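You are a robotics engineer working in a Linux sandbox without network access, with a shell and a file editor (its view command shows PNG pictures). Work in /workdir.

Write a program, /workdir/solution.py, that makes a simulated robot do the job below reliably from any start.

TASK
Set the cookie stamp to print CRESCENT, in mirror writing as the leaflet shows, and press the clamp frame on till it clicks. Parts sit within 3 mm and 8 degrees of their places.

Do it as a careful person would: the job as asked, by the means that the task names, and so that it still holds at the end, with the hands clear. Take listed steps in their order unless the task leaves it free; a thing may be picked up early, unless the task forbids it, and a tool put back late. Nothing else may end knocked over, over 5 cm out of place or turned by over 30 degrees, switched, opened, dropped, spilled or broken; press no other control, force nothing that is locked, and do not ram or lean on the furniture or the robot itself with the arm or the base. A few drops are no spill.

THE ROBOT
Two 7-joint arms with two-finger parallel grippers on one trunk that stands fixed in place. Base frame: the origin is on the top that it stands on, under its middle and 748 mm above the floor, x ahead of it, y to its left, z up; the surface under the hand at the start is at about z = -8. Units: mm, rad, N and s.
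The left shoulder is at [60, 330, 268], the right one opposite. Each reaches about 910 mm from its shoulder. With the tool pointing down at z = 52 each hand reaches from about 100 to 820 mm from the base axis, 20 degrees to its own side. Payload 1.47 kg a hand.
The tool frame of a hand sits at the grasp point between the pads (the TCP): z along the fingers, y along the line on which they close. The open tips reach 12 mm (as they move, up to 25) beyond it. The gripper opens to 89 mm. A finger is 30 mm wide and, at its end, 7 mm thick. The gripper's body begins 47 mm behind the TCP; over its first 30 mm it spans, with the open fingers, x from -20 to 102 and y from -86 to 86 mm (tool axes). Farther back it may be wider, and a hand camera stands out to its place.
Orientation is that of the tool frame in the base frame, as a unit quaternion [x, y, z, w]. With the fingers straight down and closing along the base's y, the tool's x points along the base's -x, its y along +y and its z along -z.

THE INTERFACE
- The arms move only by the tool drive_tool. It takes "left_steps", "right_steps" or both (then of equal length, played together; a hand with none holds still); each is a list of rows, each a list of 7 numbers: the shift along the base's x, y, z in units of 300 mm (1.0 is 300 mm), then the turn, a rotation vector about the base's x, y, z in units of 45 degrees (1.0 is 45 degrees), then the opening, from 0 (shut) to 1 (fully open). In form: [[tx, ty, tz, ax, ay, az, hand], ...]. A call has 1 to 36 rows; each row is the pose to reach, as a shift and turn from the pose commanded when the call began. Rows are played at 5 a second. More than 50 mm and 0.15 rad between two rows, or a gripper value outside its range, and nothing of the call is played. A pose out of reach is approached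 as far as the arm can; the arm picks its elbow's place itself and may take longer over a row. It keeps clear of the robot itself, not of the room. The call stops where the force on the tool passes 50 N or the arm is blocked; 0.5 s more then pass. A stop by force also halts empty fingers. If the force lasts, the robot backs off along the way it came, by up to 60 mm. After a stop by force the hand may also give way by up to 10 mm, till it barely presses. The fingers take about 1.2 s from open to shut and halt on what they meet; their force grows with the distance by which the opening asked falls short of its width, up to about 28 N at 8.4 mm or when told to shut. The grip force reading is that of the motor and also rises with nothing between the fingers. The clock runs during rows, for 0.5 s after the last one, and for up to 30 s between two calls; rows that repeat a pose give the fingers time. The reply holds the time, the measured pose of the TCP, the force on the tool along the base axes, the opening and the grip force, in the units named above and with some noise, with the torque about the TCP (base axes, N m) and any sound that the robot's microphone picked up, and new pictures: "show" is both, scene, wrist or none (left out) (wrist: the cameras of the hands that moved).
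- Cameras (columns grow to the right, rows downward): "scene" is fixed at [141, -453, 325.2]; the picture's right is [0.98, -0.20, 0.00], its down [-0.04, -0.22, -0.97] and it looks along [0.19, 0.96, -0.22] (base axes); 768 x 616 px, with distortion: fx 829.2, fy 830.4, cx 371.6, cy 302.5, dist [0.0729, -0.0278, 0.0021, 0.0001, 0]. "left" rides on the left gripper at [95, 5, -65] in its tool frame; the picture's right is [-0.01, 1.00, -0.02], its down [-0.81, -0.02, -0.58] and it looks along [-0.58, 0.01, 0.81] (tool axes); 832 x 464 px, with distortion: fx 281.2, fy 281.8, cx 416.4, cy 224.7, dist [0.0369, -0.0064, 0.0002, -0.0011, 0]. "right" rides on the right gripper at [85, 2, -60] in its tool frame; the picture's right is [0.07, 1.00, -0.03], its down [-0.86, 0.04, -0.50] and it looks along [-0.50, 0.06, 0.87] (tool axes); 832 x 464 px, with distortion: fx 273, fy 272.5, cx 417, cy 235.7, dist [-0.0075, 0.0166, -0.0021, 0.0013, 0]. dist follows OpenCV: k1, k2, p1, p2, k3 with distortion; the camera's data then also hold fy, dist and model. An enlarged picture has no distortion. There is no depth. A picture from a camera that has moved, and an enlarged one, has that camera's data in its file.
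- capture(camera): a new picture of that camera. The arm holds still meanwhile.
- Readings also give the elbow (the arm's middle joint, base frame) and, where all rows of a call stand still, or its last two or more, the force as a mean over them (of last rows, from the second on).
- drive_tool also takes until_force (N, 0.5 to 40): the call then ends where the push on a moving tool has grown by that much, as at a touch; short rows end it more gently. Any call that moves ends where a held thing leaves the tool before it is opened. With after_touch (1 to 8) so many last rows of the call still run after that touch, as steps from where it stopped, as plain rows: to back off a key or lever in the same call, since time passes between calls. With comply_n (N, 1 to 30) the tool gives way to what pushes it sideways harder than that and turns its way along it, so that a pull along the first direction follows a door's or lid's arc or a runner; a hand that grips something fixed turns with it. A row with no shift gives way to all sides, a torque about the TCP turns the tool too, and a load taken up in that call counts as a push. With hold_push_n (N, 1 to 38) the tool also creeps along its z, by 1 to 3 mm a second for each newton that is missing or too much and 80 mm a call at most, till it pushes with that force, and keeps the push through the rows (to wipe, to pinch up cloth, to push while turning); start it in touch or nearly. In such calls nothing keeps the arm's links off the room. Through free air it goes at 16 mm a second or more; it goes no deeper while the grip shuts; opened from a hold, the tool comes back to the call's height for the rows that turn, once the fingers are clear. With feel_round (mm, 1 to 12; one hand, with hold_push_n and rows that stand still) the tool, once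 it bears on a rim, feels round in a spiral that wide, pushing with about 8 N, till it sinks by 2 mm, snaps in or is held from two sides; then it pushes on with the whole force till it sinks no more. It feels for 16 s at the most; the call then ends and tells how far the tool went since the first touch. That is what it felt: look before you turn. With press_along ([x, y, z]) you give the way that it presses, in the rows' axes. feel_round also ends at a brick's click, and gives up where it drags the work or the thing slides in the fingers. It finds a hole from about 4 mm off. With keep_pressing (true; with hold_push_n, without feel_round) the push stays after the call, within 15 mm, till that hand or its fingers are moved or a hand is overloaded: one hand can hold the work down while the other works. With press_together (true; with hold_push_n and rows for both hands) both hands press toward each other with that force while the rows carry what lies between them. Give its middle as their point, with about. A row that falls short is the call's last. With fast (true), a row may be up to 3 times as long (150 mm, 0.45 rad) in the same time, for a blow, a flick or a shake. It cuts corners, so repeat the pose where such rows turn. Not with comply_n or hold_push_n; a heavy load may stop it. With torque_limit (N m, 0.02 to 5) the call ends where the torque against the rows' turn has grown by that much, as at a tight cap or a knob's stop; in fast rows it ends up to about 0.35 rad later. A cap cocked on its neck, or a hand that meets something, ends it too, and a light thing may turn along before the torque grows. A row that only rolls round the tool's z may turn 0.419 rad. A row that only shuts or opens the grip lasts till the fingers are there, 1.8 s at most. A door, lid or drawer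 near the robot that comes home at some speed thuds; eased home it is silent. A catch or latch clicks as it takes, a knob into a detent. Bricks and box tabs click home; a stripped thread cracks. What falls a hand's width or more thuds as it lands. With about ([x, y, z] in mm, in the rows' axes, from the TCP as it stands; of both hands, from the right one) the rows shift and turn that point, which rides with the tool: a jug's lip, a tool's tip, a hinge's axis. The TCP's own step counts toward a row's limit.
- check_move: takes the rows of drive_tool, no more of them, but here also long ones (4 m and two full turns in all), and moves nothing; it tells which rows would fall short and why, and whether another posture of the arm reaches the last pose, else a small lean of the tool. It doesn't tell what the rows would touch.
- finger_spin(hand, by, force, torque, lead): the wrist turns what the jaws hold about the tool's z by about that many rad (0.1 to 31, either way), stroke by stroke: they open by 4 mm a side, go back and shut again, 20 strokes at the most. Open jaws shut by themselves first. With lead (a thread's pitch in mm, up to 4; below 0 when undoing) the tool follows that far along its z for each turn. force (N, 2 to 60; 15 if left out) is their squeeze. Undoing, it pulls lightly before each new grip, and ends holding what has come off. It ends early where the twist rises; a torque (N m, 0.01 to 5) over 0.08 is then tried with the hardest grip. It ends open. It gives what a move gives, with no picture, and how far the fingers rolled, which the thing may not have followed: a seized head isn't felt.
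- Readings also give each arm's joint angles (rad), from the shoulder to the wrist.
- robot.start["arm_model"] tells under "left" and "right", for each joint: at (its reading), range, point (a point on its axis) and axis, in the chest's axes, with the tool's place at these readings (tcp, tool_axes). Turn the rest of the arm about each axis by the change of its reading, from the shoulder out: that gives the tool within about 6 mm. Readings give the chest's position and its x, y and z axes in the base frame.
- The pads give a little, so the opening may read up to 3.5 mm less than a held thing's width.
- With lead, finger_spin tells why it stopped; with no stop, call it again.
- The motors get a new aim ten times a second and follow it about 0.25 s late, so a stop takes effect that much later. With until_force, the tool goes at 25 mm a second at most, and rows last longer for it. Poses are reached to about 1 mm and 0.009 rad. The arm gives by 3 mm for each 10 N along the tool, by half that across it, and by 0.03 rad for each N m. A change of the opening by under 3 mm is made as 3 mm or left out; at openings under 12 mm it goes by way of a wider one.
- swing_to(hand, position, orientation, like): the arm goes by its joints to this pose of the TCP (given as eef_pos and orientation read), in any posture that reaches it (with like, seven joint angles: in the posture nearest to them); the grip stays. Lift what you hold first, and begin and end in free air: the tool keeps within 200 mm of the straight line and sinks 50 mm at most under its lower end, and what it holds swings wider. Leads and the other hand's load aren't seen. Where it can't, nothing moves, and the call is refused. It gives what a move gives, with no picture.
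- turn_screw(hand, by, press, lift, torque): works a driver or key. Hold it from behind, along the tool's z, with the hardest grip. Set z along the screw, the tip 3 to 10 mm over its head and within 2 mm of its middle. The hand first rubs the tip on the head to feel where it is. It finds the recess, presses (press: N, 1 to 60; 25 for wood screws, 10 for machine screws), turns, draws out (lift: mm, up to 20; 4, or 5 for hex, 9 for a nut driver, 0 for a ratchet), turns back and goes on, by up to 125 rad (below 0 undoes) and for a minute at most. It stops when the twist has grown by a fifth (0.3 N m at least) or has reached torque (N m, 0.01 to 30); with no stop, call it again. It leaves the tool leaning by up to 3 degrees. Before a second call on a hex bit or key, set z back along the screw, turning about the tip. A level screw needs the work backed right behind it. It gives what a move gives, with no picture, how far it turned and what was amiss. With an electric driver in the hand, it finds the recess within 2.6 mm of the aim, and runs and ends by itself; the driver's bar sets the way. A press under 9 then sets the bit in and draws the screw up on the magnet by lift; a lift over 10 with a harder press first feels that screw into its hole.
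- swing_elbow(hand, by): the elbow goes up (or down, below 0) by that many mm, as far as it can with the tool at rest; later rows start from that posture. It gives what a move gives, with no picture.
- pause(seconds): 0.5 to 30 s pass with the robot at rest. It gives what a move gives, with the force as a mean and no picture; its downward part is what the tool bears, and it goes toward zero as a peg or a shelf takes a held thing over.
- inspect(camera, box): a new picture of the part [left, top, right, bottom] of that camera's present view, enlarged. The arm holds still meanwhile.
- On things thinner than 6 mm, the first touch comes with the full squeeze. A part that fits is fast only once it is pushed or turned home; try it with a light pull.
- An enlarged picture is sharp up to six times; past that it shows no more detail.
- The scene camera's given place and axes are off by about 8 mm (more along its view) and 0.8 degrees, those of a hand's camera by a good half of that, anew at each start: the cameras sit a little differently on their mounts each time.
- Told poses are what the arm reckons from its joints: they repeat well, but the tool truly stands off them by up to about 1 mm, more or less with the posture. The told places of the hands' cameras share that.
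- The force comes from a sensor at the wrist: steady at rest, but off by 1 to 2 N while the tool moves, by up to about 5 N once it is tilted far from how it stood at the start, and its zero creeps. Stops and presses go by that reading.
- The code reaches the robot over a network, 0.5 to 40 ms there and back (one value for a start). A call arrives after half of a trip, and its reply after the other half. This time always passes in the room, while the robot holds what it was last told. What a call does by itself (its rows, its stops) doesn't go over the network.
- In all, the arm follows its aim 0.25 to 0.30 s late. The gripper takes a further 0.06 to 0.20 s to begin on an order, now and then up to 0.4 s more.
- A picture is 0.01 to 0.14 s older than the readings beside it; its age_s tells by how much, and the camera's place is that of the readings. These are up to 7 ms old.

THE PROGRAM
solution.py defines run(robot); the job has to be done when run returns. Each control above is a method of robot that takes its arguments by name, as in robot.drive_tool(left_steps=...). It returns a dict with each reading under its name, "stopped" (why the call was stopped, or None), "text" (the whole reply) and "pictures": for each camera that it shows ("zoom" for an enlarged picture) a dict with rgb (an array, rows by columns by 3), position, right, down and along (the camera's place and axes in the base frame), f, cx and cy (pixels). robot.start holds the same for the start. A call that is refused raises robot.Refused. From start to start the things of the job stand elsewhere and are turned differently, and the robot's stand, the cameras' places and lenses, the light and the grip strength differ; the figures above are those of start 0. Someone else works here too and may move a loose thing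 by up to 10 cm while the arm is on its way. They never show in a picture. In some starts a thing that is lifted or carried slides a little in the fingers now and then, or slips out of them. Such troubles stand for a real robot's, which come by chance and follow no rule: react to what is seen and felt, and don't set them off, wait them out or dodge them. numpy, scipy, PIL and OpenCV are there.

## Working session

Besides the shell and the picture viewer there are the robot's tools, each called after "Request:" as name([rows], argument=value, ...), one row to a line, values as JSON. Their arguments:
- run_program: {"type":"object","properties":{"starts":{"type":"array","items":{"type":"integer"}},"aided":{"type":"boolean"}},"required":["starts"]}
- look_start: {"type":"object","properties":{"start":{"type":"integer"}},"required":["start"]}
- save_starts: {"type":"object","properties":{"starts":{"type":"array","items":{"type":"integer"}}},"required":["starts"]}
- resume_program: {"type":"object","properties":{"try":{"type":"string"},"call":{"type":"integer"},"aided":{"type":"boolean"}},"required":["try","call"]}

Start 0 reads:
t: 0.0
left_eef_pos: [419.0, 485.0, 265.5]
left_orientation: [0.0, 1.0, -0.001, 0.0]
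left_wrist_force: [0.0, 0.0, 0.0]
left_moment: [0.0, 0.0, 0.0]
left_width: 88.7
left_grasp_force: 0.0
left_joint angles: [-1.035, -0.342, 0.553, 2.224, 0.19, 1.218, 2.567]
left_elbow: [55.1, 267.0, 558.8]
right_eef_pos: [390.3, 29.9, 330.7]
right_orientation: [0.0, 1.0, 0.0, 0.0]
right_wrist_force: [0.0, 0.0, 0.0]
right_moment: [0.0, 0.0, 0.0]
right_width: 88.7
right_grasp_force: 0.1
right_joint angles: [0.757, 0.033, 0.073, 1.709, -0.002, 1.401, -2.311]
right_elbow: [102.0, -285.0, 559.0]
chest position: [-0.2, 0.2, 268.1]
chest axes: [[1.0, -0.0003, 0.0], [0.0003, 1.0, 0.0], [0.0, 0.0, 1.0]]
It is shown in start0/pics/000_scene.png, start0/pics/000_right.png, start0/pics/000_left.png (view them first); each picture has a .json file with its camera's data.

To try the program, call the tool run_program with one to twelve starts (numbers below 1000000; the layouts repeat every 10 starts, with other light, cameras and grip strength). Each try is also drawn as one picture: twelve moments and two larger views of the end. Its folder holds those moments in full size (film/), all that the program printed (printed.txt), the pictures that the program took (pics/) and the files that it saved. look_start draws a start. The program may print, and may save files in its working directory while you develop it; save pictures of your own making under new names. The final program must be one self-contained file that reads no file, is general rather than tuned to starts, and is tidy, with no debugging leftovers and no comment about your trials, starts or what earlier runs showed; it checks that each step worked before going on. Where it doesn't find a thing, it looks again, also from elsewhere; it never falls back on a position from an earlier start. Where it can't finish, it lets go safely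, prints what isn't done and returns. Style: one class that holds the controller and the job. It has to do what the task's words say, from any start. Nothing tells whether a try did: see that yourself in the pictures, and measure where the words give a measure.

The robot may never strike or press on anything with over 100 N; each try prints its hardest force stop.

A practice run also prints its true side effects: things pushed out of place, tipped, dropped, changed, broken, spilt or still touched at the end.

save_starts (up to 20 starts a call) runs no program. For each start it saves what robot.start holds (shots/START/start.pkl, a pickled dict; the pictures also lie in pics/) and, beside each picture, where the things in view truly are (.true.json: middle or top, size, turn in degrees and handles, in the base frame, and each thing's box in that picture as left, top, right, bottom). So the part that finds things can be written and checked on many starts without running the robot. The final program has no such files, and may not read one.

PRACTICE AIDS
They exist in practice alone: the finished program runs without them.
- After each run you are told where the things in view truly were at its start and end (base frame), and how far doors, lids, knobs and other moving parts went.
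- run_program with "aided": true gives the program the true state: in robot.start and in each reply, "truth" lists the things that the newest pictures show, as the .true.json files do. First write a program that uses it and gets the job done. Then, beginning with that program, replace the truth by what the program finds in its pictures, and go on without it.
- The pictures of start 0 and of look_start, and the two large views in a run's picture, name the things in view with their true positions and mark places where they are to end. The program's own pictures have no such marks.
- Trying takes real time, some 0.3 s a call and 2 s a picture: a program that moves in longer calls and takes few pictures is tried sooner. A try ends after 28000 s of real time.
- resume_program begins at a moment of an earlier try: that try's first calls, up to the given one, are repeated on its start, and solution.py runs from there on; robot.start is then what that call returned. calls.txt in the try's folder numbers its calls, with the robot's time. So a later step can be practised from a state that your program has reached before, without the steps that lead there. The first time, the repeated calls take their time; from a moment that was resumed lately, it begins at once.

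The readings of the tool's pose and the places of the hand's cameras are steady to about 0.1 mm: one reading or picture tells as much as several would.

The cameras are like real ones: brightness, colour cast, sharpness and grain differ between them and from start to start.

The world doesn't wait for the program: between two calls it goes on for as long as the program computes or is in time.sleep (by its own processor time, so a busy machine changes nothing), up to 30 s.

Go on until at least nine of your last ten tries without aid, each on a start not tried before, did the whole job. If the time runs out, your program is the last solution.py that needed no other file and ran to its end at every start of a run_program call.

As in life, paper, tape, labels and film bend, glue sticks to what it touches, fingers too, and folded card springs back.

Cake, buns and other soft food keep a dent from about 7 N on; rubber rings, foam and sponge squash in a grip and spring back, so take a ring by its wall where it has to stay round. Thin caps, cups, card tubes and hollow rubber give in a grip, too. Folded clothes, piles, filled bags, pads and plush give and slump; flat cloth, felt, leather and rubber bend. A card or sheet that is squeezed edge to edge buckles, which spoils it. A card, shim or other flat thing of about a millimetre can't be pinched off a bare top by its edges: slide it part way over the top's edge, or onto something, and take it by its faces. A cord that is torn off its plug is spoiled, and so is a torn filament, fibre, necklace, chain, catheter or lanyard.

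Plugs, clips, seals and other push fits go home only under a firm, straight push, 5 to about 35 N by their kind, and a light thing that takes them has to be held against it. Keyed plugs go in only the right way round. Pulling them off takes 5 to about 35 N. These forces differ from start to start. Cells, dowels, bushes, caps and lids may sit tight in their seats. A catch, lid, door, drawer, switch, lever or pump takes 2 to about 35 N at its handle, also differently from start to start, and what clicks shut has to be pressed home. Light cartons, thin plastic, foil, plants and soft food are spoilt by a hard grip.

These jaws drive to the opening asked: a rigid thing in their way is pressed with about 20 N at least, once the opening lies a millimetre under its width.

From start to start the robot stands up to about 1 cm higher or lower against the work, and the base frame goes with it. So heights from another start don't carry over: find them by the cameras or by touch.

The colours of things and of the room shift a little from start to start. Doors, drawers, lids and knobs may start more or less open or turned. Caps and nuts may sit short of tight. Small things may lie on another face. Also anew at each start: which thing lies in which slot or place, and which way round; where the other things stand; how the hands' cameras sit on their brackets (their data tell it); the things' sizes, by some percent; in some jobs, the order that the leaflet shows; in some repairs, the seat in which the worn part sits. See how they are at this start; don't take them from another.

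```bash
cd /workdir; ls -laR . | head -50; cat start0/pics/*.json; nproc; python3 -c "import cv2, scipy, numpy; print(cv2.__version__, scipy.__version__, numpy.__version__)"
```

```text
.:
total 16
drwxr-xr-x  4 agent agent 4096 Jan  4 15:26 .
drwxr-xr-x 22 root  root  4096 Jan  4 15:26 ..
drwxr-xr-x  2 agent agent 4096 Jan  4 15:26 pics
drwxr-xr-x  3 agent agent 4096 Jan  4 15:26 start0

./pics:
total 8
drwxr-xr-x 2 agent agent 4096 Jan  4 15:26 .
drwxr-xr-x 4 agent agent 4096 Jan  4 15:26 ..

./start0:
total 12
drwxr-xr-x 3 agent agent 4096 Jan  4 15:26 .
drwxr-xr-x 4 agent agent 4096 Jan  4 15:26 ..
drwxr-xr-x 2 agent agent 4096 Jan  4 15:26 pics

./start0/pics:
total 1560
drwxr-xr-x 2 agent agent   4096 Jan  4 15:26 .
drwxr-xr-x 3 agent agent   4096 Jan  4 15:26 ..
-rw-r--r-- 1 agent agent    273 Jan  1  1970 000_left.json
-rw-r--r-- 1 agent agent 474877 Jan  1  1970 000_left.png
-rw-r--r-- 1 agent agent    273 Jan  1  1970 000_right.json
-rw-r--r-- 1 agent agent 493243 Jan  1  1970 000_right.png
-rw-r--r-- 1 agent agent    274 Jan  1  1970 000_scene.json
-rw-r--r-- 1 agent agent 605630 Jan  1  1970 000_scene.png
{"position": [324.5, 490.0, 330.7], "right": [0.0151, 0.9997, 0.0194], "down": [0.8118, -0.0236, 0.5834], "along": [0.5837, 0.0069, -0.812], "f": 281.2, "cx": 416.4, "cy": 224.7, "fy": 281.8, "dist": [0.0369, -0.0064, 0.0002, -0.0011, 0], "model": "radial", "age_s": 0.112}{"position": [304.9, 33.2, 391.9], "right": [-0.0662, 0.9973, 0.0314], "down": [0.8651, 0.0416, 0.4997], "along": [0.4971, 0.0603, -0.8657], "f": 273.0, "cx": 417.0, "cy": 235.7, "fy": 272.5, "dist": [-0.0075, 0.0166, -0.0021, 0.0013, 0], "model": "radial", "age_s": 0.115}{"position": [141.0, -453.0, 325.2], "right": [0.9802, -0.1981, 0.0], "down": [-0.0442, -0.2187, -0.9748], "along": [0.1931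, 0.9555, -0.2231], "f": 829.2, "cx": 371.6, "cy": 302.5, "fy": 830.4, "dist": [0.0729, -0.0278, 0.0021, 0.0001, 0], "model": "radial", "age_s": 0.116}2
4.12.0 1.16.1 2.3.5
```

View /workdir/start0/pics/000_scene.png

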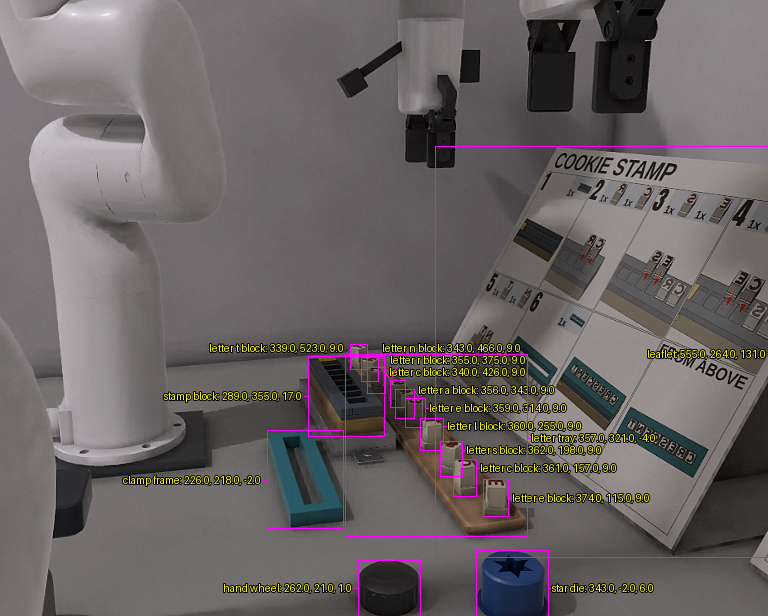

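View /workdir/start0/pics/000_right.png

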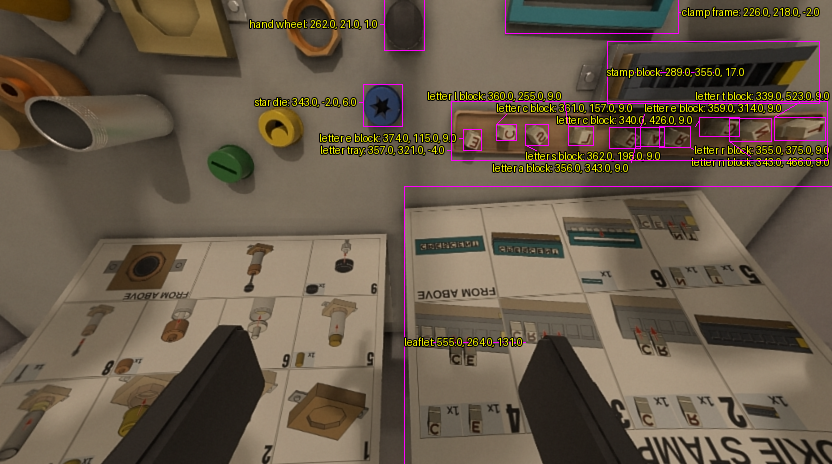

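View /workdir/start0/pics/000_left.png

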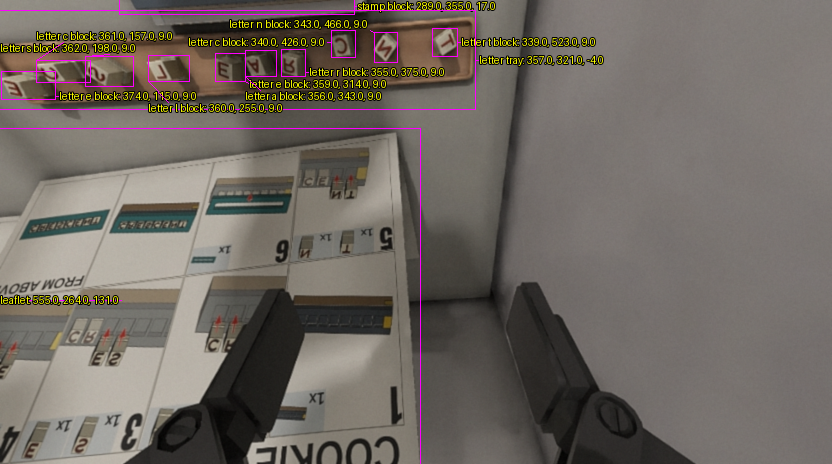

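Request:
save_starts(starts=[0,1,2,3,4,5,6,7,8,9,10,11,12,13,14,15,16,17,18,19])

```text
shots/0: start.pkl, pics/000_scene.true.json, pics/000_right.true.json, pics/000_left.true.json
shots/1: start.pkl, pics/000_scene.true.json, pics/000_right.true.json, pics/000_left.true.json
shots/2: start.pkl, pics/000_scene.true.json, pics/000_right.true.json, pics/000_left.true.json
shots/3: start.pkl, pics/000_scene.true.json, pics/000_right.true.json, pics/000_left.true.json
shots/4: start.pkl, pics/000_scene.true.json, pics/000_right.true.json, pics/000_left.true.json
shots/5: start.pkl, pics/000_scene.true.json, pics/000_right.true.json, pics/000_left.true.json
shots/6: start.pkl, pics/000_scene.true.json, pics/000_right.true.json, pics/000_left.true.json
shots/7: start.pkl, pics/000_scene.true.json, pics/000_right.true.json, pics/000_left.true.json
shots/8: start.pkl, pics/000_scene.true.json, pics/000_right.true.json, pics/000_left.true.json
shots/9: start.pkl, pics/000_scene.true.json, pics/000_right.true.json, pics/000_left.true.json
shots/10: start.pkl, pics/000_scene.true.json, pics/000_right.true.json, pics/000_left.true.json
shots/11: start.pkl, pics/000_scene.true.json, pics/000_right.true.json, pics/000_left.true.json
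shots/12: start.pkl, pics/000_scene.true.json, pics/000_right.true.json, pics/000_left.true.json
shots/13: start.pkl, pics/000_scene.true.json, pics/000_right.true.json, pics/000_left.true.json
shots/14: start.pkl, pics/000_scene.true.json, pics/000_right.true.json, pics/000_left.true.json
shots/15: start.pkl, pics/000_scene.true.json, pics/000_right.true.json, pics/000_left.true.json
shots/16: start.pkl, pics/000_scene.true.json, pics/000_right.true.json, pics/000_left.true.json
shots/17: start.pkl, pics/000_scene.true.json, pics/000_right.true.json, pics/000_left.true.json
shots/18: start.pkl, pics/000_scene.true.json, pics/000_right.true.json, pics/000_left.true.json
shots/19: start.pkl, pics/000_scene.true.json, pics/000_right.true.json, pics/000_left.true.json
```

```bash
cd /workdir; ls -R shots | head -30; cat shots/0/pics/*scene*.true.json; free -g; pip list 2>/dev/null
```

```text
shots:
0
1
10
11
12
13
14
15
16
17
18
19
2
3
4
5
6
7
8
9

shots/0:
pics
start.pkl

shots/0/pics:
000_left.json
000_left.png
000_left.true.json
{"time_s": 0.0, "things": [{"name": "letter c block", "centre": [340.0, 426.0, 9.0], "size": [14.0, 19.0, 28.0], "yaw": 95.0, "tilt": 0, "foot_top_z": [-4.0, 23.0], "box": [367, 367, 385, 393]}, {"name": "letter r block", "centre": [355.0, 375.0, 9.0], "size": [14.0, 19.0, 28.0], "yaw": -104.0, "tilt": 0, "foot_top_z": [-4.0, 23.0], "box": [390, 380, 405, 407]}, {"name": "letter e block", "centre": [374.0, 115.0, 9.0], "size": [14.0, 19.0, 28.0], "yaw": 75.0, "tilt": 0, "foot_top_z": [-4.0, 23.0], "box": [483, 479, 508, 516]}, {"name": "letter s block", "centre": [362.0, 198.0, 9.0], "size": [14.0, 19.0, 28.0], "yaw": 137.0, "tilt": 0, "foot_top_z": [-4.0, 23.0], "box": [440, 441, 462, 476]}, {"name": "letter c block", "centre": [361.0, 157.0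, 9.0], "size": [14.0, 19.0, 28.0], "yaw": 3.0, "tilt": 0, "foot_top_z": [-4.0, 23.0], "box": [453, 459, 476, 496]}, {"name": "letter e block", "centre": [359.0, 314.0, 9.0], "size": [14.0, 19.0, 28.0], "yaw": -111.0, "tilt": 0, "foot_top_z": [-4.0, 23.0], "box": [405, 398, 425, 427]}, {"name": "letter n block", "centre": [343.0, 466.0, 9.0], "size": [14.0, 19.0, 28.0], "yaw": 48.0, "tilt": 0, "foot_top_z": [-4.0, 23.0], "box": [361, 357, 378, 381]}, {"name": "letter t block", "centre": [339.0, 523.0, 9.0], "size": [14.0, 19.0, 28.0], "yaw": 29.0, "tilt": 0, "foot_top_z": [-4.0, 23.0], "box": [350, 344, 367, 369]}, {"name": "clamp frame", "centre": [226.0, 218.0, -2.0], "size": [169.0, 43.0, 13.0], "yaw": -89.0, "tilt": 0, "foot_top_z": [-8.0, 5.0], "box": [267, 430, 343, 528]}, {"name": "letter a block", "centre": [356.0, 343.0, 9.0], "size": [14.0, 19.0, 28.0], "yaw": -84.0, "tilt": 0, "foot_top_z": [-4.0, 23.0], "box": [395, 389, 414, 418]}, {"name": "stamp block", "centre": [289.0, 355.0, 17.0], "size": [169.0, 43.0, 40.0], "yaw": -87.0, "tilt": 0, "foot_top_z": [-3.0, 37.0], "box": [308, 356, 384, 436]}, {"name": "leaflet", "centre": [555.0, 264.0, 131.0], "size": [442.0, 203.0, 279.0], "yaw": -83.0, "tilt": 0, "foot_top_z": [-8.0, 271.0], "box": [435, 146, 772, 557]}, {"name": "letter tray", "centre": [357.0, 321.0, -4.0], "size": [464.0, 52.0, 9.0], "yaw": -87.0, "tilt": 0, "foot_top_z": [-8.0, 1.0], "box": [345, 354, 527, 536]}, {"name": "star die", "centre": [343.0, -2.0, 6.0], "size": [48.0, 48.0, 28.0], "yaw": -127.0, "tilt": 0, "foot_top_z": [-8.0, 20.0], "box": [476, 550, 548, 622]}, {"name": "letter l block", "centre": [360.0, 255.0, 9.0], "size": [14.0, 19.0, 28.0], "yaw": 93.0, "tilt": 0, "foot_top_z": [-4.0, 23.0], "box": [420, 418, 443, 450]}, {"name":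 "hand wheel", "centre": [262.0, 21.0, 1.0], "size": [41.0, 41.0, 19.0], "yaw": -46.0, "tilt": 0, "foot_top_z": [-8.0, 11.0], "box": [358, 560, 420, 617]}]}               total        used        free      shared  buff/cache   available
Mem:               3           0           3           0           0           3
Swap:              0           0           0
```

```bash
cd /workdir; mkdir -p v; python3 -c "
import cv2,numpy as np
for c,n in (('scene',4),):
    ims=[cv2.resize(cv2.imread(f'shots/{s}/pics/000_{c}.png'),None,fx=.62,fy=.62,interpolation=cv2.INTER_AREA) for s in range(12)]
    cv2.imwrite(f'v/{c}.png',np.vstack([np.hstack(ims[i:i+n]) for i in range(0,12,n)]))
"
```

```text
(no output)
```

View /workdir/v/scene.png

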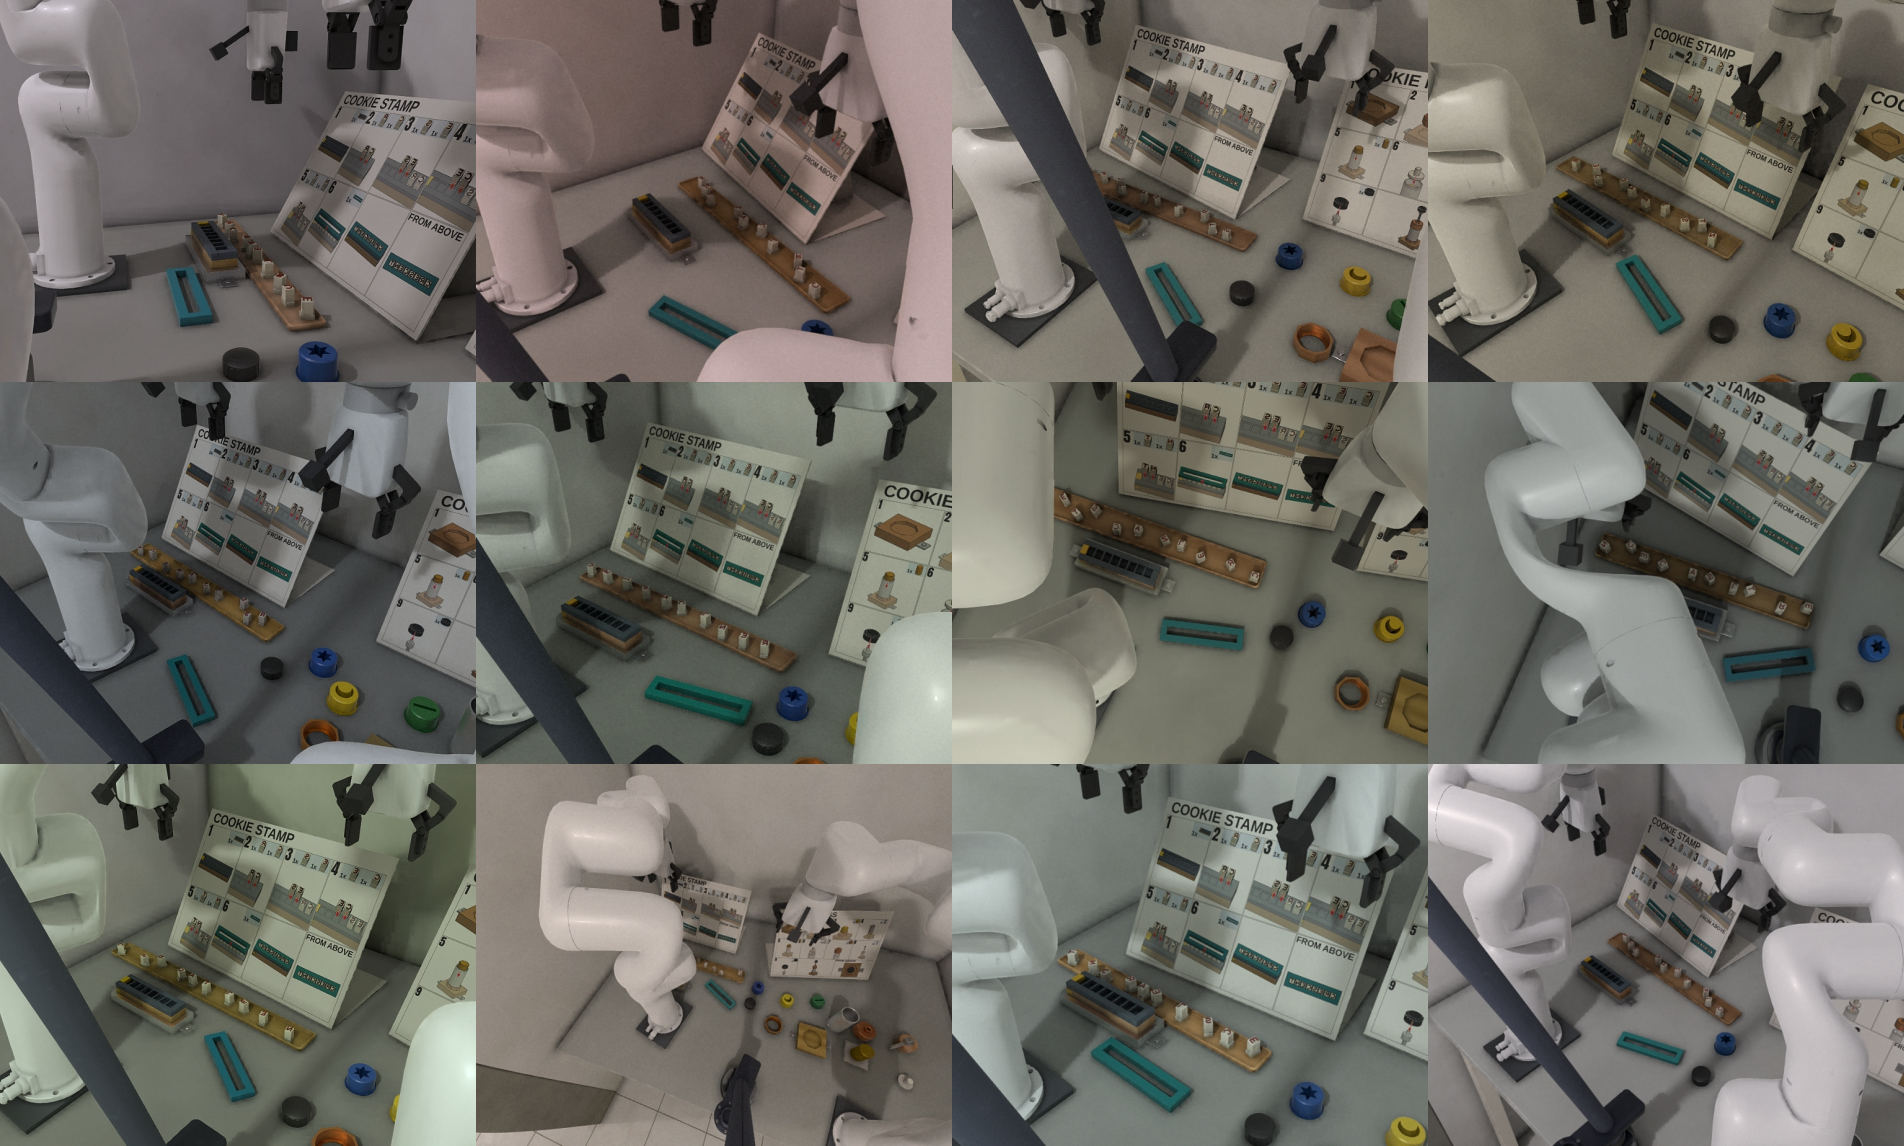

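```bash
cd /workdir; sed -i "s/t.pop('box')/t.pop('box',0)/" dump.py; python3 dump.py 0 1 | cut -c1-300; python3 dump.py $(seq 0 19) | grep -E "START|stamp|clamp|tray|letter t |leaflet" | cut -c1-130
```

```text
START 0 [419.0, 485.0, 265.5] [390.3, 29.9, 330.7] [ 141.  -453.   325.2]
   clamp frame [226.0, 218.0, -2.0] [169.0, 43.0, 13.0] -89.0 0 [-8.0, 5.0]
   hand wheel [262.0, 21.0, 1.0] [41.0, 41.0, 19.0] -46.0 0 [-8.0, 11.0]
   leaflet [555.0, 264.0, 131.0] [442.0, 203.0, 279.0] -83.0 0 [-8.0, 271.0]
   letter a block [356.0, 343.0, 9.0] [14.0, 19.0, 28.0] -84.0 0 [-4.0, 23.0]
   letter c block [340.0, 426.0, 9.0] [14.0, 19.0, 28.0] 95.0 0 [-4.0, 23.0]
   letter c block [361.0, 157.0, 9.0] [14.0, 19.0, 28.0] 3.0 0 [-4.0, 23.0]
   letter e block [359.0, 314.0, 9.0] [14.0, 19.0, 28.0] -111.0 0 [-4.0, 23.0]
   letter e block [374.0, 115.0, 9.0] [14.0, 19.0, 28.0] 75.0 0 [-4.0, 23.0]
   letter l block [360.0, 255.0, 9.0] [14.0, 19.0, 28.0] 93.0 0 [-4.0, 23.0]
   letter n block [343.0, 466.0, 9.0] [14.0, 19.0, 28.0] 48.0 0 [-4.0, 23.0]
   letter r block [355.0, 375.0, 9.0] [14.0, 19.0, 28.0] -104.0 0 [-4.0, 23.0]
   letter s block [362.0, 198.0, 9.0] [14.0, 19.0, 28.0] 137.0 0 [-4.0, 23.0]
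   letter t block [339.0, 523.0, 9.0] [14.0, 19.0, 28.0] 29.0 0 [-4.0, 23.0]
   letter tray [357.0, 321.0, -4.0] [464.0, 52.0, 9.0] -87.0 0 [-8.0, 1.0]
   stamp block [289.0, 355.0, 17.0] [169.0, 43.0, 40.0] -87.0 0 [-3.0, 37.0]
   star die [343.0, -2.0, 6.0] [48.0, 48.0, 28.0] -127.0 0 [-8.0, 20.0]
START 1 [390.9, 402.8, 334.1] [455.2, 85.6, 245.3] [ -51.5 -336.8  573.6]
   clamp frame [224.0, 122.0, -3.0] [148.0, 38.0, 11.0] -68.0 0 [-9.0, 3.0]
   crescent die [334.0, -159.0, 6.0] [49.0, 49.0, 28.0] -60.0 0 [-9.0, 20.0]
   leaflet [600.0, 365.0, 119.0] [404.0, 185.0, 255.0] -96.0 0 [-9.0, 247.0]
   letter a block [425.0, 274.0, 7.0] [12.0, 17.0, 24.0] -87.0 0 [-5.0, 19.0]
   letter c block [407.0, 72.0, 7.0] [12.0, 17.0, 24.0] 177.0 0 [-5.0, 19.0]
   letter c block [437.0, 236.0, 7.0] [12.0, 17.0, 24.0] 21.0 0 [-5.0, 19.0]
   letter e block [417.0, 371.0, 7.0] [12.0, 17.0, 24.0] 70.0 0 [-5.0, 19.0]
   letter e block [438.0, 432.0, 7.0] [12.0, 17.0, 24.0] -177.0 0 [-5.0, 19.0]
   letter l block [424.0, 191.0, 7.0] [12.0, 17.0, 24.0] 90.0 0 [-5.0, 19.0]
   letter n block [436.0, 305.0, 7.0] [12.0, 17.0, 24.0] -66.0 0 [-5.0, 19.0]
   letter r block [433.0, 137.0, 7.0] [12.0, 17.0, 24.0] 136.0 0 [-5.0, 19.0]
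   letter s block [426.0, 399.0, 7.0] [12.0, 17.0, 24.0] -156.0 0 [-5.0, 19.0]
   letter t block [415.0, 112.0, 7.0] [12.0, 17.0, 24.0] 30.0 0 [-5.0, 19.0]
   letter tray [425.0, 254.0, -4.0] [435.0, 53.0, 9.0] -90.0 0 [-9.0, 0.0]
   stamp block [294.0, 351.0, 14.0] [148.0, 38.0, 35.0] -90.0 0 [-4.0, 31.0]
   star die [346.0, 5.0, 6.0] [49.0, 49.0, 28.0] -105.0 0 [-9.0, 20.0]
START 0 [419.0, 485.0, 265.5] [390.3, 29.9, 330.7] [ 141.  -453.   325.2]
   clamp frame [226.0, 218.0, -2.0] [169.0, 43.0, 13.0] -89.0 0 [-8.0, 5.0]
   leaflet [555.0, 264.0, 131.0] [442.0, 203.0, 279.0] -83.0 0 [-8.0, 271.0]
   letter t block [339.0, 523.0, 9.0] [14.0, 19.0, 28.0] 29.0 0 [-4.0, 23.0]
   letter tray [357.0, 321.0, -4.0] [464.0, 52.0, 9.0] -87.0 0 [-8.0, 1.0]
   stamp block [289.0, 355.0, 17.0] [169.0, 43.0, 40.0] -87.0 0 [-3.0, 37.0]
START 1 [390.9, 402.8, 334.1] [455.2, 85.6, 245.3] [ -51.5 -336.8  573.6]
   clamp frame [224.0, 122.0, -3.0] [148.0, 38.0, 11.0] -68.0 0 [-9.0, 3.0]
   leaflet [600.0, 365.0, 119.0] [404.0, 185.0, 255.0] -96.0 0 [-9.0, 247.0]
   letter t block [415.0, 112.0, 7.0] [12.0, 17.0, 24.0] 30.0 0 [-5.0, 19.0]
   letter tray [425.0, 254.0, -4.0] [435.0, 53.0, 9.0] -90.0 0 [-9.0, 0.0]
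   stamp block [294.0, 351.0, 14.0] [148.0, 38.0, 35.0] -90.0 0 [-4.0, 31.0]
START 2 [403.4, 523.4, 320.4] [462.2, 4.7, 275.0] [-253.3 -224.9  585.2]
   clamp frame [175.0, 129.0, -1.0] [150.0, 39.0, 12.0] -119.0 0 [-7.0, 5.0]
   leaflet [549.0, 355.0, 137.0] [454.0, 208.0, 287.0] -98.0 0 [-7.0, 280.0]
   leaflet [597.0, -196.0, 137.0] [454.0, 208.0, 287.0] -89.0 0 [-7.0, 280.0]
   letter t block [350.0, 160.0, 9.0] [13.0, 17.0, 25.0] 37.0 0 [-3.0, 22.0]
START 3 [415.2, 467.4, 341.1] [454.8, 85.3, 269.2] [ -61.5 -229.   623. ]
   clamp frame [245.0, 161.0, -3.0] [163.0, 42.0, 13.0] -102.0 0 [-9.0, 4.0]
   leaflet [581.0, 327.0, 134.0] [452.0, 207.0, 286.0] -83.0 0 [-9.0, 277.0]
   leaflet [638.0, -166.0, 134.0] [452.0, 207.0, 286.0] -84.0 0 [-9.0, 277.0]
   letter t block [424.0, 202.0, 8.0] [14.0, 19.0, 27.0] -129.0 0 [-5.0, 21.0]
START 4 [361.1, 414.8, 333.5] [388.5, 50.6, 291.8] [ -82.6 -304.1  601. ]
   clamp frame [144.0, 148.0, -4.0] [147.0, 38.0, 11.0] -102.0 0 [-9.0, 2.0]
   leaflet [473.0, 436.0, 122.0] [416.0, 191.0, 263.0] -80.0 0 [-9.0, 254.0]
   letter t block [264.0, 582.0, 7.0] [12.0, 17.0, 24.0] 146.0 0 [-5.0, 19.0]
START 5 [369.9, 518.1, 304.3] [462.6, 23.9, 353.1] [-190.2 -295.4  578.5]
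   clamp frame [234.0, 114.0, -3.0] [160.0, 41.0, 12.0] -70.0 0 [-9.0, 3.0]
   leaflet [558.0, 389.0, 122.0] [416.0, 191.0, 263.0] -89.0 0 [-9.0, 253.0]
   leaflet [587.0, -167.0, 122.0] [416.0, 191.0, 263.0] -80.0 0 [-9.0, 253.0]
   letter t block [372.0, 434.0, 7.0] [13.0, 19.0, 26.0] -157.0 0 [-6.0, 21.0]
   letter tray [379.0, 302.0, -5.0] [495.0, 54.0, 9.0] -86.0 0 [-9.0, -1.0]
   stamp block [247.0, 359.0, 15.0] [160.0, 41.0, 38.0] -86.0 0 [-4.0, 34.0]
START 6 [398.0, 448.1, 341.0] [388.9, 40.2, 304.2] [ 66.4 116.9 918.3]
   clamp frame [214.0, 169.0, -2.0] [148.0, 38.0, 11.0] -72.0 0 [-7.0, 4.0]
   leaflet [541.0, 253.0, 124.0] [417.0, 191.0, 263.0] -76.0 0 [-7.0, 256.0]
   letter t block [320.0, 478.0, 9.0] [12.0, 17.0, 24.0] -22.0 0 [-4.0, 21.0]
   letter tray [343.0, 338.0, -3.0] [450.0, 55.0, 8.0] -85.0 0 [-7.0, 1.0]
   stamp block [265.0, 357.0, 15.0] [148.0, 38.0, 35.0] -86.0 0 [-3.0, 32.0]
START 7 [283.4, 365.4, 268.6] [462.2, 21.9, 305.9] [ -3.6 204.3 921.4]
   clamp frame [148.0, 44.0, -1.0] [169.0, 43.0, 13.0] -74.0 0 [-8.0, 5.0]
   leaflet [502.0, 161.0, 123.0] [413.0, 189.0, 261.0] -114.0 0 [-8.0, 253.0]
   letter t block [284.0, 96.0, 10.0] [14.0, 19.0, 28.0] -154.0 0 [-4.0, 24.0]
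   letter tray [296.0, 191.0, -3.0] [447.0, 53.0, 9.0] -101.0 0 [-8.0, 1.0]
   stamp block [222.0, 231.0, 18.0] [169.0, 43.0, 40.0] -100.0 0 [-2.0, 38.0]
START 8 [431.6, 474.2, 278.7] [462.7, 7.0, 341.7] [-202.6 -274.   594. ]
   clamp frame [251.0, 127.0, -3.0] [150.0, 38.0, 12.0] -122.0 0 [-8.0, 3.0]
   leaflet [549.0, 255.0, 132.0] [444.0, 204.0, 280.0] -93.0 0 [-8.0, 272.0]
   letter t block [379.0, 289.0, 8.0] [13.0, 17.0, 25.0] -82.0 0 [-5.0, 20.0]
   letter tray [381.0, 304.0, -4.0] [507.0, 53.0, 8.0] -91.0 0 [-8.0, 0.0]
   stamp block [278.0, 339.0, 14.0] [150.0, 38.0, 36.0] -90.0 0 [-4.0, 32.0]
START 9 [376.0, 518.9, 309.5] [389.0, 45.6, 309.2] [-93.9  39.5 787.8]
   clamp frame [242.0, 201.0, -4.0] [146.0, 37.0, 11.0] -106.0 0 [-10.0, 2.0]
   leaflet [503.0, 448.0, 113.0] [389.0, 178.0, 245.0] -79.0 0 [-10.0, 236.0]
   leaflet [594.0, -64.0, 113.0] [389.0, 178.0, 245.0] -61.0 0 [-10.0, 236.0]
   letter t block [288.0, 585.0, 6.0] [12.0, 17.0, 24.0] 159.0 0 [-5.0, 18.0]
   letter tray [314.0, 388.0, -5.0] [480.0, 57.0, 9.0] -79.0 0 [-10.0, 0.0]
START 10 [390.2, 423.4, 332.5] [389.5, 35.0, 315.5] [-135.7 -223.5  600.9]
   clamp frame [226.0, 218.0, -2.0] [169.0, 43.0, 13.0] -89.0 0 [-8.0, 5.0]
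   leaflet [555.0, 264.0, 131.0] [442.0, 203.0, 279.0] -83.0 0 [-8.0, 271.0]
   letter t block [339.0, 523.0, 9.0] [14.0, 19.0, 28.0] 29.0 0 [-4.0, 23.0]
   letter tray [357.0, 321.0, -4.0] [464.0, 52.0, 9.0] -87.0 0 [-8.0, 1.0]
   stamp block [289.0, 355.0, 17.0] [169.0, 43.0, 40.0] -87.0 0 [-3.0, 37.0]
START 11 [398.5, 502.1, 292.4] [457.8, 68.5, 269.1] [-268.1 -406.9  927. ]
   clamp frame [224.0, 122.0, -3.0] [148.0, 38.0, 11.0] -68.0 0 [-9.0, 3.0]
   leaflet [600.0, 365.0, 119.0] [404.0, 185.0, 255.0] -96.0 0 [-9.0, 247.0]
   letter t block [415.0, 112.0, 7.0] [12.0, 17.0, 24.0] 30.0 0 [-5.0, 19.0]
   letter tray [425.0, 254.0, -4.0] [435.0, 53.0, 9.0] -90.0 0 [-9.0, 0.0]
   stamp block [294.0, 351.0, 14.0] [148.0, 38.0, 35.0] -90.0 0 [-4.0, 31.0]
START 12 [372.2, 521.6, 336.0] [388.9, 43.1, 347.5] [-139.6 -124.1  742.9]
   clamp frame [175.0, 129.0, -1.0] [150.0, 39.0, 12.0] -119.0 0 [-7.0, 5.0]
   leaflet [549.0, 355.0, 137.0] [454.0, 208.0, 287.0] -98.0 0 [-7.0, 280.0]
   letter t block [350.0, 160.0, 9.0] [13.0, 17.0, 25.0] 37.0 0 [-3.0, 22.0]
   letter tray [362.0, 321.0, -2.0] [479.0, 58.0, 9.0] -89.0 0 [-7.0, 2.0]
   stamp block [273.0, 369.0, 16.0] [150.0, 39.0, 36.0] -89.0 0 [-2.0, 34.0]
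START 13 [396.1, 504.0, 331.2] [387.8, 49.6, 284.0] [  71.2 -115.2  810.8]
   clamp frame [245.0, 161.0, -3.0] [163.0, 42.0, 13.0] -102.0 0 [-9.0, 4.0]
   leaflet [581.0, 327.0, 134.0] [452.0, 207.0, 286.0] -83.0 0 [-9.0, 277.0]
   letter t block [424.0, 202.0, 8.0] [14.0, 19.0, 27.0] -129.0 0 [-5.0, 21.0]
START 14 [388.5, 519.0, 337.8] [462.4, 24.1, 300.0] [-104.7   43.6  781.2]
   clamp frame [144.0, 148.0, -4.0] [147.0, 38.0, 11.0] -102.0 0 [-9.0, 2.0]
   leaflet [473.0, 435.0, 122.0] [416.0, 191.0, 263.0] -80.0 0 [-9.0, 254.0]
   leaflet [637.0, -142.0, 122.0] [416.0, 191.0, 263.0] -75.0 0 [-9.0, 254.0]
   letter t block [265.0, 582.0, 7.0] [12.0, 17.0, 24.0] 146.0 0 [-5.0, 19.0]
START 15 [378.0, 517.1, 310.1] [388.6, 52.0, 284.7] [-351.6 -431.9  862. ]
   clamp frame [234.0, 114.0, -3.0] [160.0, 41.0, 12.0] -70.0 0 [-9.0, 3.0]
   leaflet [558.0, 389.0, 122.0] [416.0, 191.0, 263.0] -89.0 0 [-9.0, 253.0]
   letter t block [372.0, 434.0, 7.0] [13.0, 19.0, 26.0] -157.0 0 [-6.0, 21.0]
   stamp block [247.0, 359.0, 15.0] [160.0, 41.0, 38.0] -86.0 0 [-4.0, 34.0]
START 16 [425.0, 441.1, 306.0] [463.3, 5.2, 343.9] [-97.4  34.2 781.9]
   clamp frame [214.0, 168.0, -2.0] [148.0, 38.0, 11.0] -72.0 0 [-7.0, 4.0]
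   leaflet [541.0, 253.0, 124.0] [417.0, 191.0, 263.0] -76.0 0 [-7.0, 256.0]
   leaflet [593.0, -213.0, 124.0] [417.0, 191.0, 263.0] -74.0 0 [-7.0, 256.0]
   letter t block [321.0, 478.0, 9.0] [12.0, 17.0, 24.0] -22.0 0 [-4.0, 21.0]
   letter tray [343.0, 338.0, -3.0] [450.0, 55.0, 8.0] -85.0 0 [-7.0, 1.0]
   stamp block [265.0, 357.0, 15.0] [148.0, 38.0, 35.0] -86.0 0 [-3.0, 32.0]
START 17 [288.9, 361.6, 289.4] [459.5, 55.2, 267.5] [-280.6 -309.6  448. ]
   clamp frame [148.0, 44.0, -1.0] [169.0, 43.0, 13.0] -74.0 0 [-8.0, 5.0]
   leaflet [502.0, 161.0, 123.0] [413.0, 189.0, 261.0] -114.0 0 [-8.0, 253.0]
   letter t block [284.0, 96.0, 10.0] [14.0, 19.0, 28.0] -154.0 0 [-4.0, 24.0]
   letter tray [296.0, 191.0, -3.0] [447.0, 53.0, 9.0] -101.0 0 [-8.0, 1.0]
   stamp block [222.0, 231.0, 18.0] [169.0, 43.0, 40.0] -100.0 0 [-2.0, 38.0]
START 18 [285.3, 408.3, 278.2] [387.3, 57.5, 324.0] [-180.5 -128.   652.6]
   clamp frame [251.0, 127.0, -3.0] [150.0, 38.0, 12.0] -122.0 0 [-8.0, 3.0]
   leaflet [549.0, 254.0, 132.0] [444.0, 204.0, 280.0] -93.0 0 [-8.0, 272.0]
   letter t block [379.0, 289.0, 8.0] [13.0, 17.0, 25.0] -82.0 0 [-5.0, 20.0]
   letter tray [381.0, 304.0, -4.0] [507.0, 53.0, 8.0] -91.0 0 [-8.0, 0.0]
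   stamp block [278.0, 339.0, 14.0] [150.0, 38.0, 36.0] -90.0 0 [-4.0, 32.0]
START 19 [376.5, 518.6, 300.1] [462.5, 7.8, 244.4] [ 115.2 -209.9  839.7]
   clamp frame [242.0, 201.0, -4.0] [146.0, 37.0, 11.0] -106.0 0 [-10.0, 2.0]
   leaflet [503.0, 448.0, 113.0] [389.0, 178.0, 245.0] -79.0 0 [-10.0, 236.0]
   leaflet [594.0, -64.0, 113.0] [389.0, 178.0, 245.0] -61.0 0 [-10.0, 236.0]
   letter t block [288.0, 585.0, 6.0] [12.0, 17.0, 24.0] 159.0 0 [-5.0, 18.0]
```

```bash
cd /workdir; cat > base.py <<'E'
import pickle
import numpy as np, cv2
from scipy.spatial.transform import Rotation as Rot

def down(yaw, lean=0.0):
    """tool x heading = yaw (deg); lean>0 turns camera toward straight down"""
    c,s=np.cos(np.radians(yaw)),np.sin(np.radians(yaw))
    R=np.array([[c,s,0],[s,-c,0],[0,0,-1.]])
    return R@Rot.from_euler('y',lean,degrees=True).as_matrix()

class B:
    def __init__(s,robot):
        s.r=robot; s.last=robot.start; s.grip=min(1,s.last['left_width']/88.7); s.log=[]
    @property
    def p(s): return np.array(s.last['left_eef_pos'])
    @property
    def R(s): return Rot.from_quat(s.last['left_orientation']).as_matrix()
    def rows(s,p,R,step=45,astep=0.14):
        dp=np.array(p,float)-s.p; rv=Rot.from_matrix(R@s.R.T).as_rotvec()
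        n=int(max(1,np.ceil(np.linalg.norm(dp)/step),np.ceil(np.linalg.norm(rv)/astep)))
        return [[*(dp*k/n/300),*(rv*k/n/(np.pi/4)),s.grip] for k in range(1,n+1)]
    def go(s,p=None,R=None,grip=None,step=45,hold=0,**kw):
        if grip is not None: s.grip=grip/88.7
        rows=s.rows(s.p if p is None else p,s.R if R is None else R,step)
        rows+=[rows[-1]]*hold
        rows=[[float(x) for x in r] for r in rows]
        s.last=s.r.drive_tool(left_steps=rows,**kw)
        l=s.last
        print('go',None if p is None else np.round(p,1),'->',l['t'],l['left_eef_pos'],'rerr',None if R is None else np.round(Rot.from_matrix(R@s.R.T).as_rotvec(),3),'F',l['left_wrist_force'],'w',l['left_width'],l['left_grasp_force'],l['left_joint angles'],l['stopped'])
        return l
    def cap(s,tag):
        r=s.r.capture(camera='left'); s.log.append((tag,r)); return r['pictures']['left']
    def zoom(s,tag,box,cam='left'):
        r=s.r.inspect(camera=cam,box=[int(b) for b in box]); s.log.append((tag,r)); return r['pictures']['zoom']
    def save(s): pickle.dump(s.log,open('log.pkl','wb'))

def proj(pic,P):
    d=np.atleast_2d(P)-pic['position']
    z=d@pic['along']
    return np.c_[pic['cx']+pic['f']*(d@pic['right'])/z,pic['cy']+pic['f']*(d@pic['down'])/z]
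def boxat(pic,P,zoom):
    u,v=proj(pic,P)[0]; w,h=832/zoom,464/zoom
    l=np.clip(u-w/2,0,832-w); t=np.clip(v-h/2,0,464-h)
    return [l,t,l+w,t+h]
E
cat base.py > solution.py; cat >> solution.py <<'E'
def run(robot):
    b=B(robot)
    print(robot.start.get('truth'))
    b.go([400,330,260],down(180)); pic=b.cap('leaf')
    b.go([400,200,240],down(180)); pic=b.cap('leaf2')
    b.zoom('above',boxat(pic,[510,110,50],4))
    b.zoom('l6',boxat(pic,[500,250,50],2.5))
    b.go([330,300,200],down(90)); pic=b.cap('a')
    b.go([289,355,100],down(90)); pic=b.cap('stamp')
    z=b.zoom('stampz',boxat(pic,[289,355,37],2))
    print({k:v for k,v in z.items() if k!='rgb'},z['rgb'].shape); print(b.log[-1][1]['text'])
    z=b.zoom('stampz',[350,50,480,180])
    print({k:v for k,v in z.items() if k!='rgb'},z['rgb'].shape)
    b.go([300,355,110],down(0)); pic=b.cap('stamp0')
    b.zoom('stampz0',boxat(pic,[289,355,37],2))
    b.zoom('letters',boxat(pic,[356,343,15],4))
    b.go([226,218,80],down(0)); pic=b.cap('frame')
    b.zoom('framez',boxat(pic,[226,218,0],2))
    print(b.last['text']); print(b.log[-1][1].get('truth'))
    b.save()
E
```

```text
(no output)
```

Request:
run_program(starts=[0], aided=true)

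```text
start 0: the program ran to its end; ended at 13 s after 19 calls; force stops 0; side effects: none; picture: runs/002_start0/film.png
truly, at the start (base frame, mm): letter c block middle [340.0, 426.0, 9.0], turned 95.0 degrees; letter r block middle [355.0, 375.0, 9.0], turned -104.0 degrees; letter e block middle [374.0, 115.0, 9.0], turned 75.0 degrees; letter s block middle [362.0, 198.0, 9.0], turned 137.0 degrees; letter c block middle [361.0, 157.0, 9.0], turned 3.0 degrees; letter e block middle [359.0, 314.0, 9.0], turned -111.0 degrees; letter n block middle [343.0, 466.0, 9.0], turned 48.0 degrees; letter t block middle [339.0, 523.0, 9.0], turned 29.0 degrees; clamp frame middle [226.0, 218.0, -2.0], turned -89.0 degrees; letter a block middle [356.0, 343.0, 9.0], turned -84.0 degrees; stamp block middle [289.0, 355.0, 17.0], turned -87.0 degrees; leaflet middle [555.0, 264.0, 131.0], turned -83.0 degrees; letter tray middle [357.0, 321.0, -4.0], turned -87.0 degrees; star die middle [343.0, -2.0, 6.0], turned -127.0 degrees; letter l block middle [360.0, 255.0, 9.0], turned 93.0 degrees; hand wheel middle [262.0, 21.0, 1.0], turned -46.0 degrees
truly, at the end (base frame, mm): letter c block middle [340.0, 426.0, 9.0], turned 95.0 degrees; letter r block middle [355.0, 375.0, 9.0], turned -104.0 degrees; letter e block middle [374.0, 115.0, 9.0], turned 75.0 degrees; letter s block middle [362.0, 198.0, 9.0], turned 137.0 degrees; letter c block middle [361.0, 157.0, 9.0], turned 3.0 degrees; letter e block middle [359.0, 314.0, 9.0], turned -111.0 degrees; letter n block middle [343.0, 466.0, 9.0], turned 48.0 degrees; letter t block middle [339.0, 523.0, 9.0], turned 29.0 degrees; clamp frame middle [226.0, 218.0, -2.0], turned -89.0 degrees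; letter l block middle [360.0, 255.0, 9.0], turned 93.0 degrees; stamp block middle [289.0, 355.0, 17.0], turned -87.0 degrees; letter tray middle [357.0, 321.0, -4.0], turned -87.0 degrees; letter a block middle [356.0, 343.0, 9.0], turned -84.0 degrees; hand wheel middle [262.0, 21.0, 1.0], turned -46.0 degrees; star die middle [343.0, -2.0, 6.0], turned -127.0 degrees; nose collar middle [269.0, -78.0, 1.0], turned -81.0 degrees
p_force: 0.2
right_joint angles: [0.756, 0.033, 0.073, 1.709, -0.002, 1.401, -2.311]
right_elbow: [102.0, -285.0, 559.0]
left joints allow a turn about the tool's z of: [4.363, -0.175]
chest position: [-0.2, 0.2, 268.1]
chest axes: [[1.0, 0.0, 0.0], [0.0, 1.0, 0.0], [0.0, 0.0, 1.0]]
[{'name': 'letter c block', 'centre': [340.0, 426.0, 9.0], 'size': [14.0, 19.0, 28.0], 'yaw': 95.0, 'tilt': 0, 'foot_top_z': [-4.0, 23.0]}, {'name': 'letter r block', 'centre': [355.0, 375.0, 9.0], 'size': [14.0, 19.0, 28.0], 'yaw': -104.0, 'tilt': 0, 'foot_top_z': [-4.0, 23.0]}, {'name': 'letter e block', 'centre': [374.0, 115.0, 9.0], 'size': [14.0, 19.0, 28.0], 'yaw': 75.0, 'tilt': 0, 'foot_top_z': [-4.0, 23.0]}, {'name': 'letter s block', 'centre': [362.0, 198.0, 9.0], 'size': [14.0, 19.0, 28.0], 'yaw': 137.0, 'tilt': 0, 'foot_top_z': [-4.0, 23.0]}, {'name': 'letter c block', 'centre': [361.0, 157.0, 9.0], 'size': [14.0, 19.0, 28.0], 'yaw': 3.0, 'tilt': 0, 'foot_top_z': [-4.0, 23.0]}, {'name': 'letter e block', 'centre': [359.0, 314.0, 9.0], 'size': [14.0, 19.0, 28.0], 'yaw': -111.0, 'tilt': 0, 'foot_top_z': [-4.0, 23.0]}, {'name': 'letter n block', 'centre': [343.0, 466.0, 9.0], 'size': [14.0, 19.0, 28.0], 'yaw': 48.0, 'tilt': 0, 'foot_top_z': [-4.0, 23.0]}, {'name': 'letter t block', 'centre': [339.0, 523.0, 9.0], 'size': [14.0, 19.0, 28.0], 'yaw': 29.0, 'tilt':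 0, 'foot_top_z': [-4.0, 23.0]}, {'name': 'clamp frame', 'centre': [226.0, 218.0, -2.0], 'size': [169.0, 43.0, 13.0], 'yaw': -89.0, 'tilt': 0, 'foot_top_z': [-8.0, 5.0]}, {'name': 'letter l block', 'centre': [360.0, 255.0, 9.0], 'size': [14.0, 19.0, 28.0], 'yaw': 93.0, 'tilt': 0, 'foot_top_z': [-4.0, 23.0]}, {'name': 'stamp block', 'centre': [289.0, 355.0, 17.0], 'size': [169.0, 43.0, 40.0], 'yaw': -87.0, 'tilt': 0, 'foot_top_z': [-3.0, 37.0]}, {'name': 'letter tray', 'centre': [357.0, 321.0, -4.0], 'size': [464.0, 52.0, 9.0], 'yaw': -87.0, 'tilt': 0, 'foot_top_z': [-8.0, 1.0]}, {'name': 'letter a block', 'centre': [356.0, 343.0, 9.0], 'size': [14.0, 19.0, 28.0], 'yaw': -84.0, 'tilt': 0, 'foot_top_z': [-4.0, 23.0]}, {'name': 'hand wheel', 'centre': [262.0, 21.0, 1.0], 'size': [41.0, 41.0, 19.0], 'yaw': -46.0, 'tilt': 0, 'foot_top_z': [-8.0, 11.0]}, {'name': 'star die', 'centre': [343.0, -2.0, 6.0], 'size': [48.0, 48.0, 28.0], 'yaw': -127.0, 'tilt': 0, 'foot_top_z': [-8.0, 20.0]}, {'name': 'nose collar', 'centre': [269.0, -78.0, 1.0], 'size': [53.0, 53.0, 19.0], 'yaw': -81.0, 'tilt': 0, 'foot_top_z': [-8.0, 10.0]}]
```

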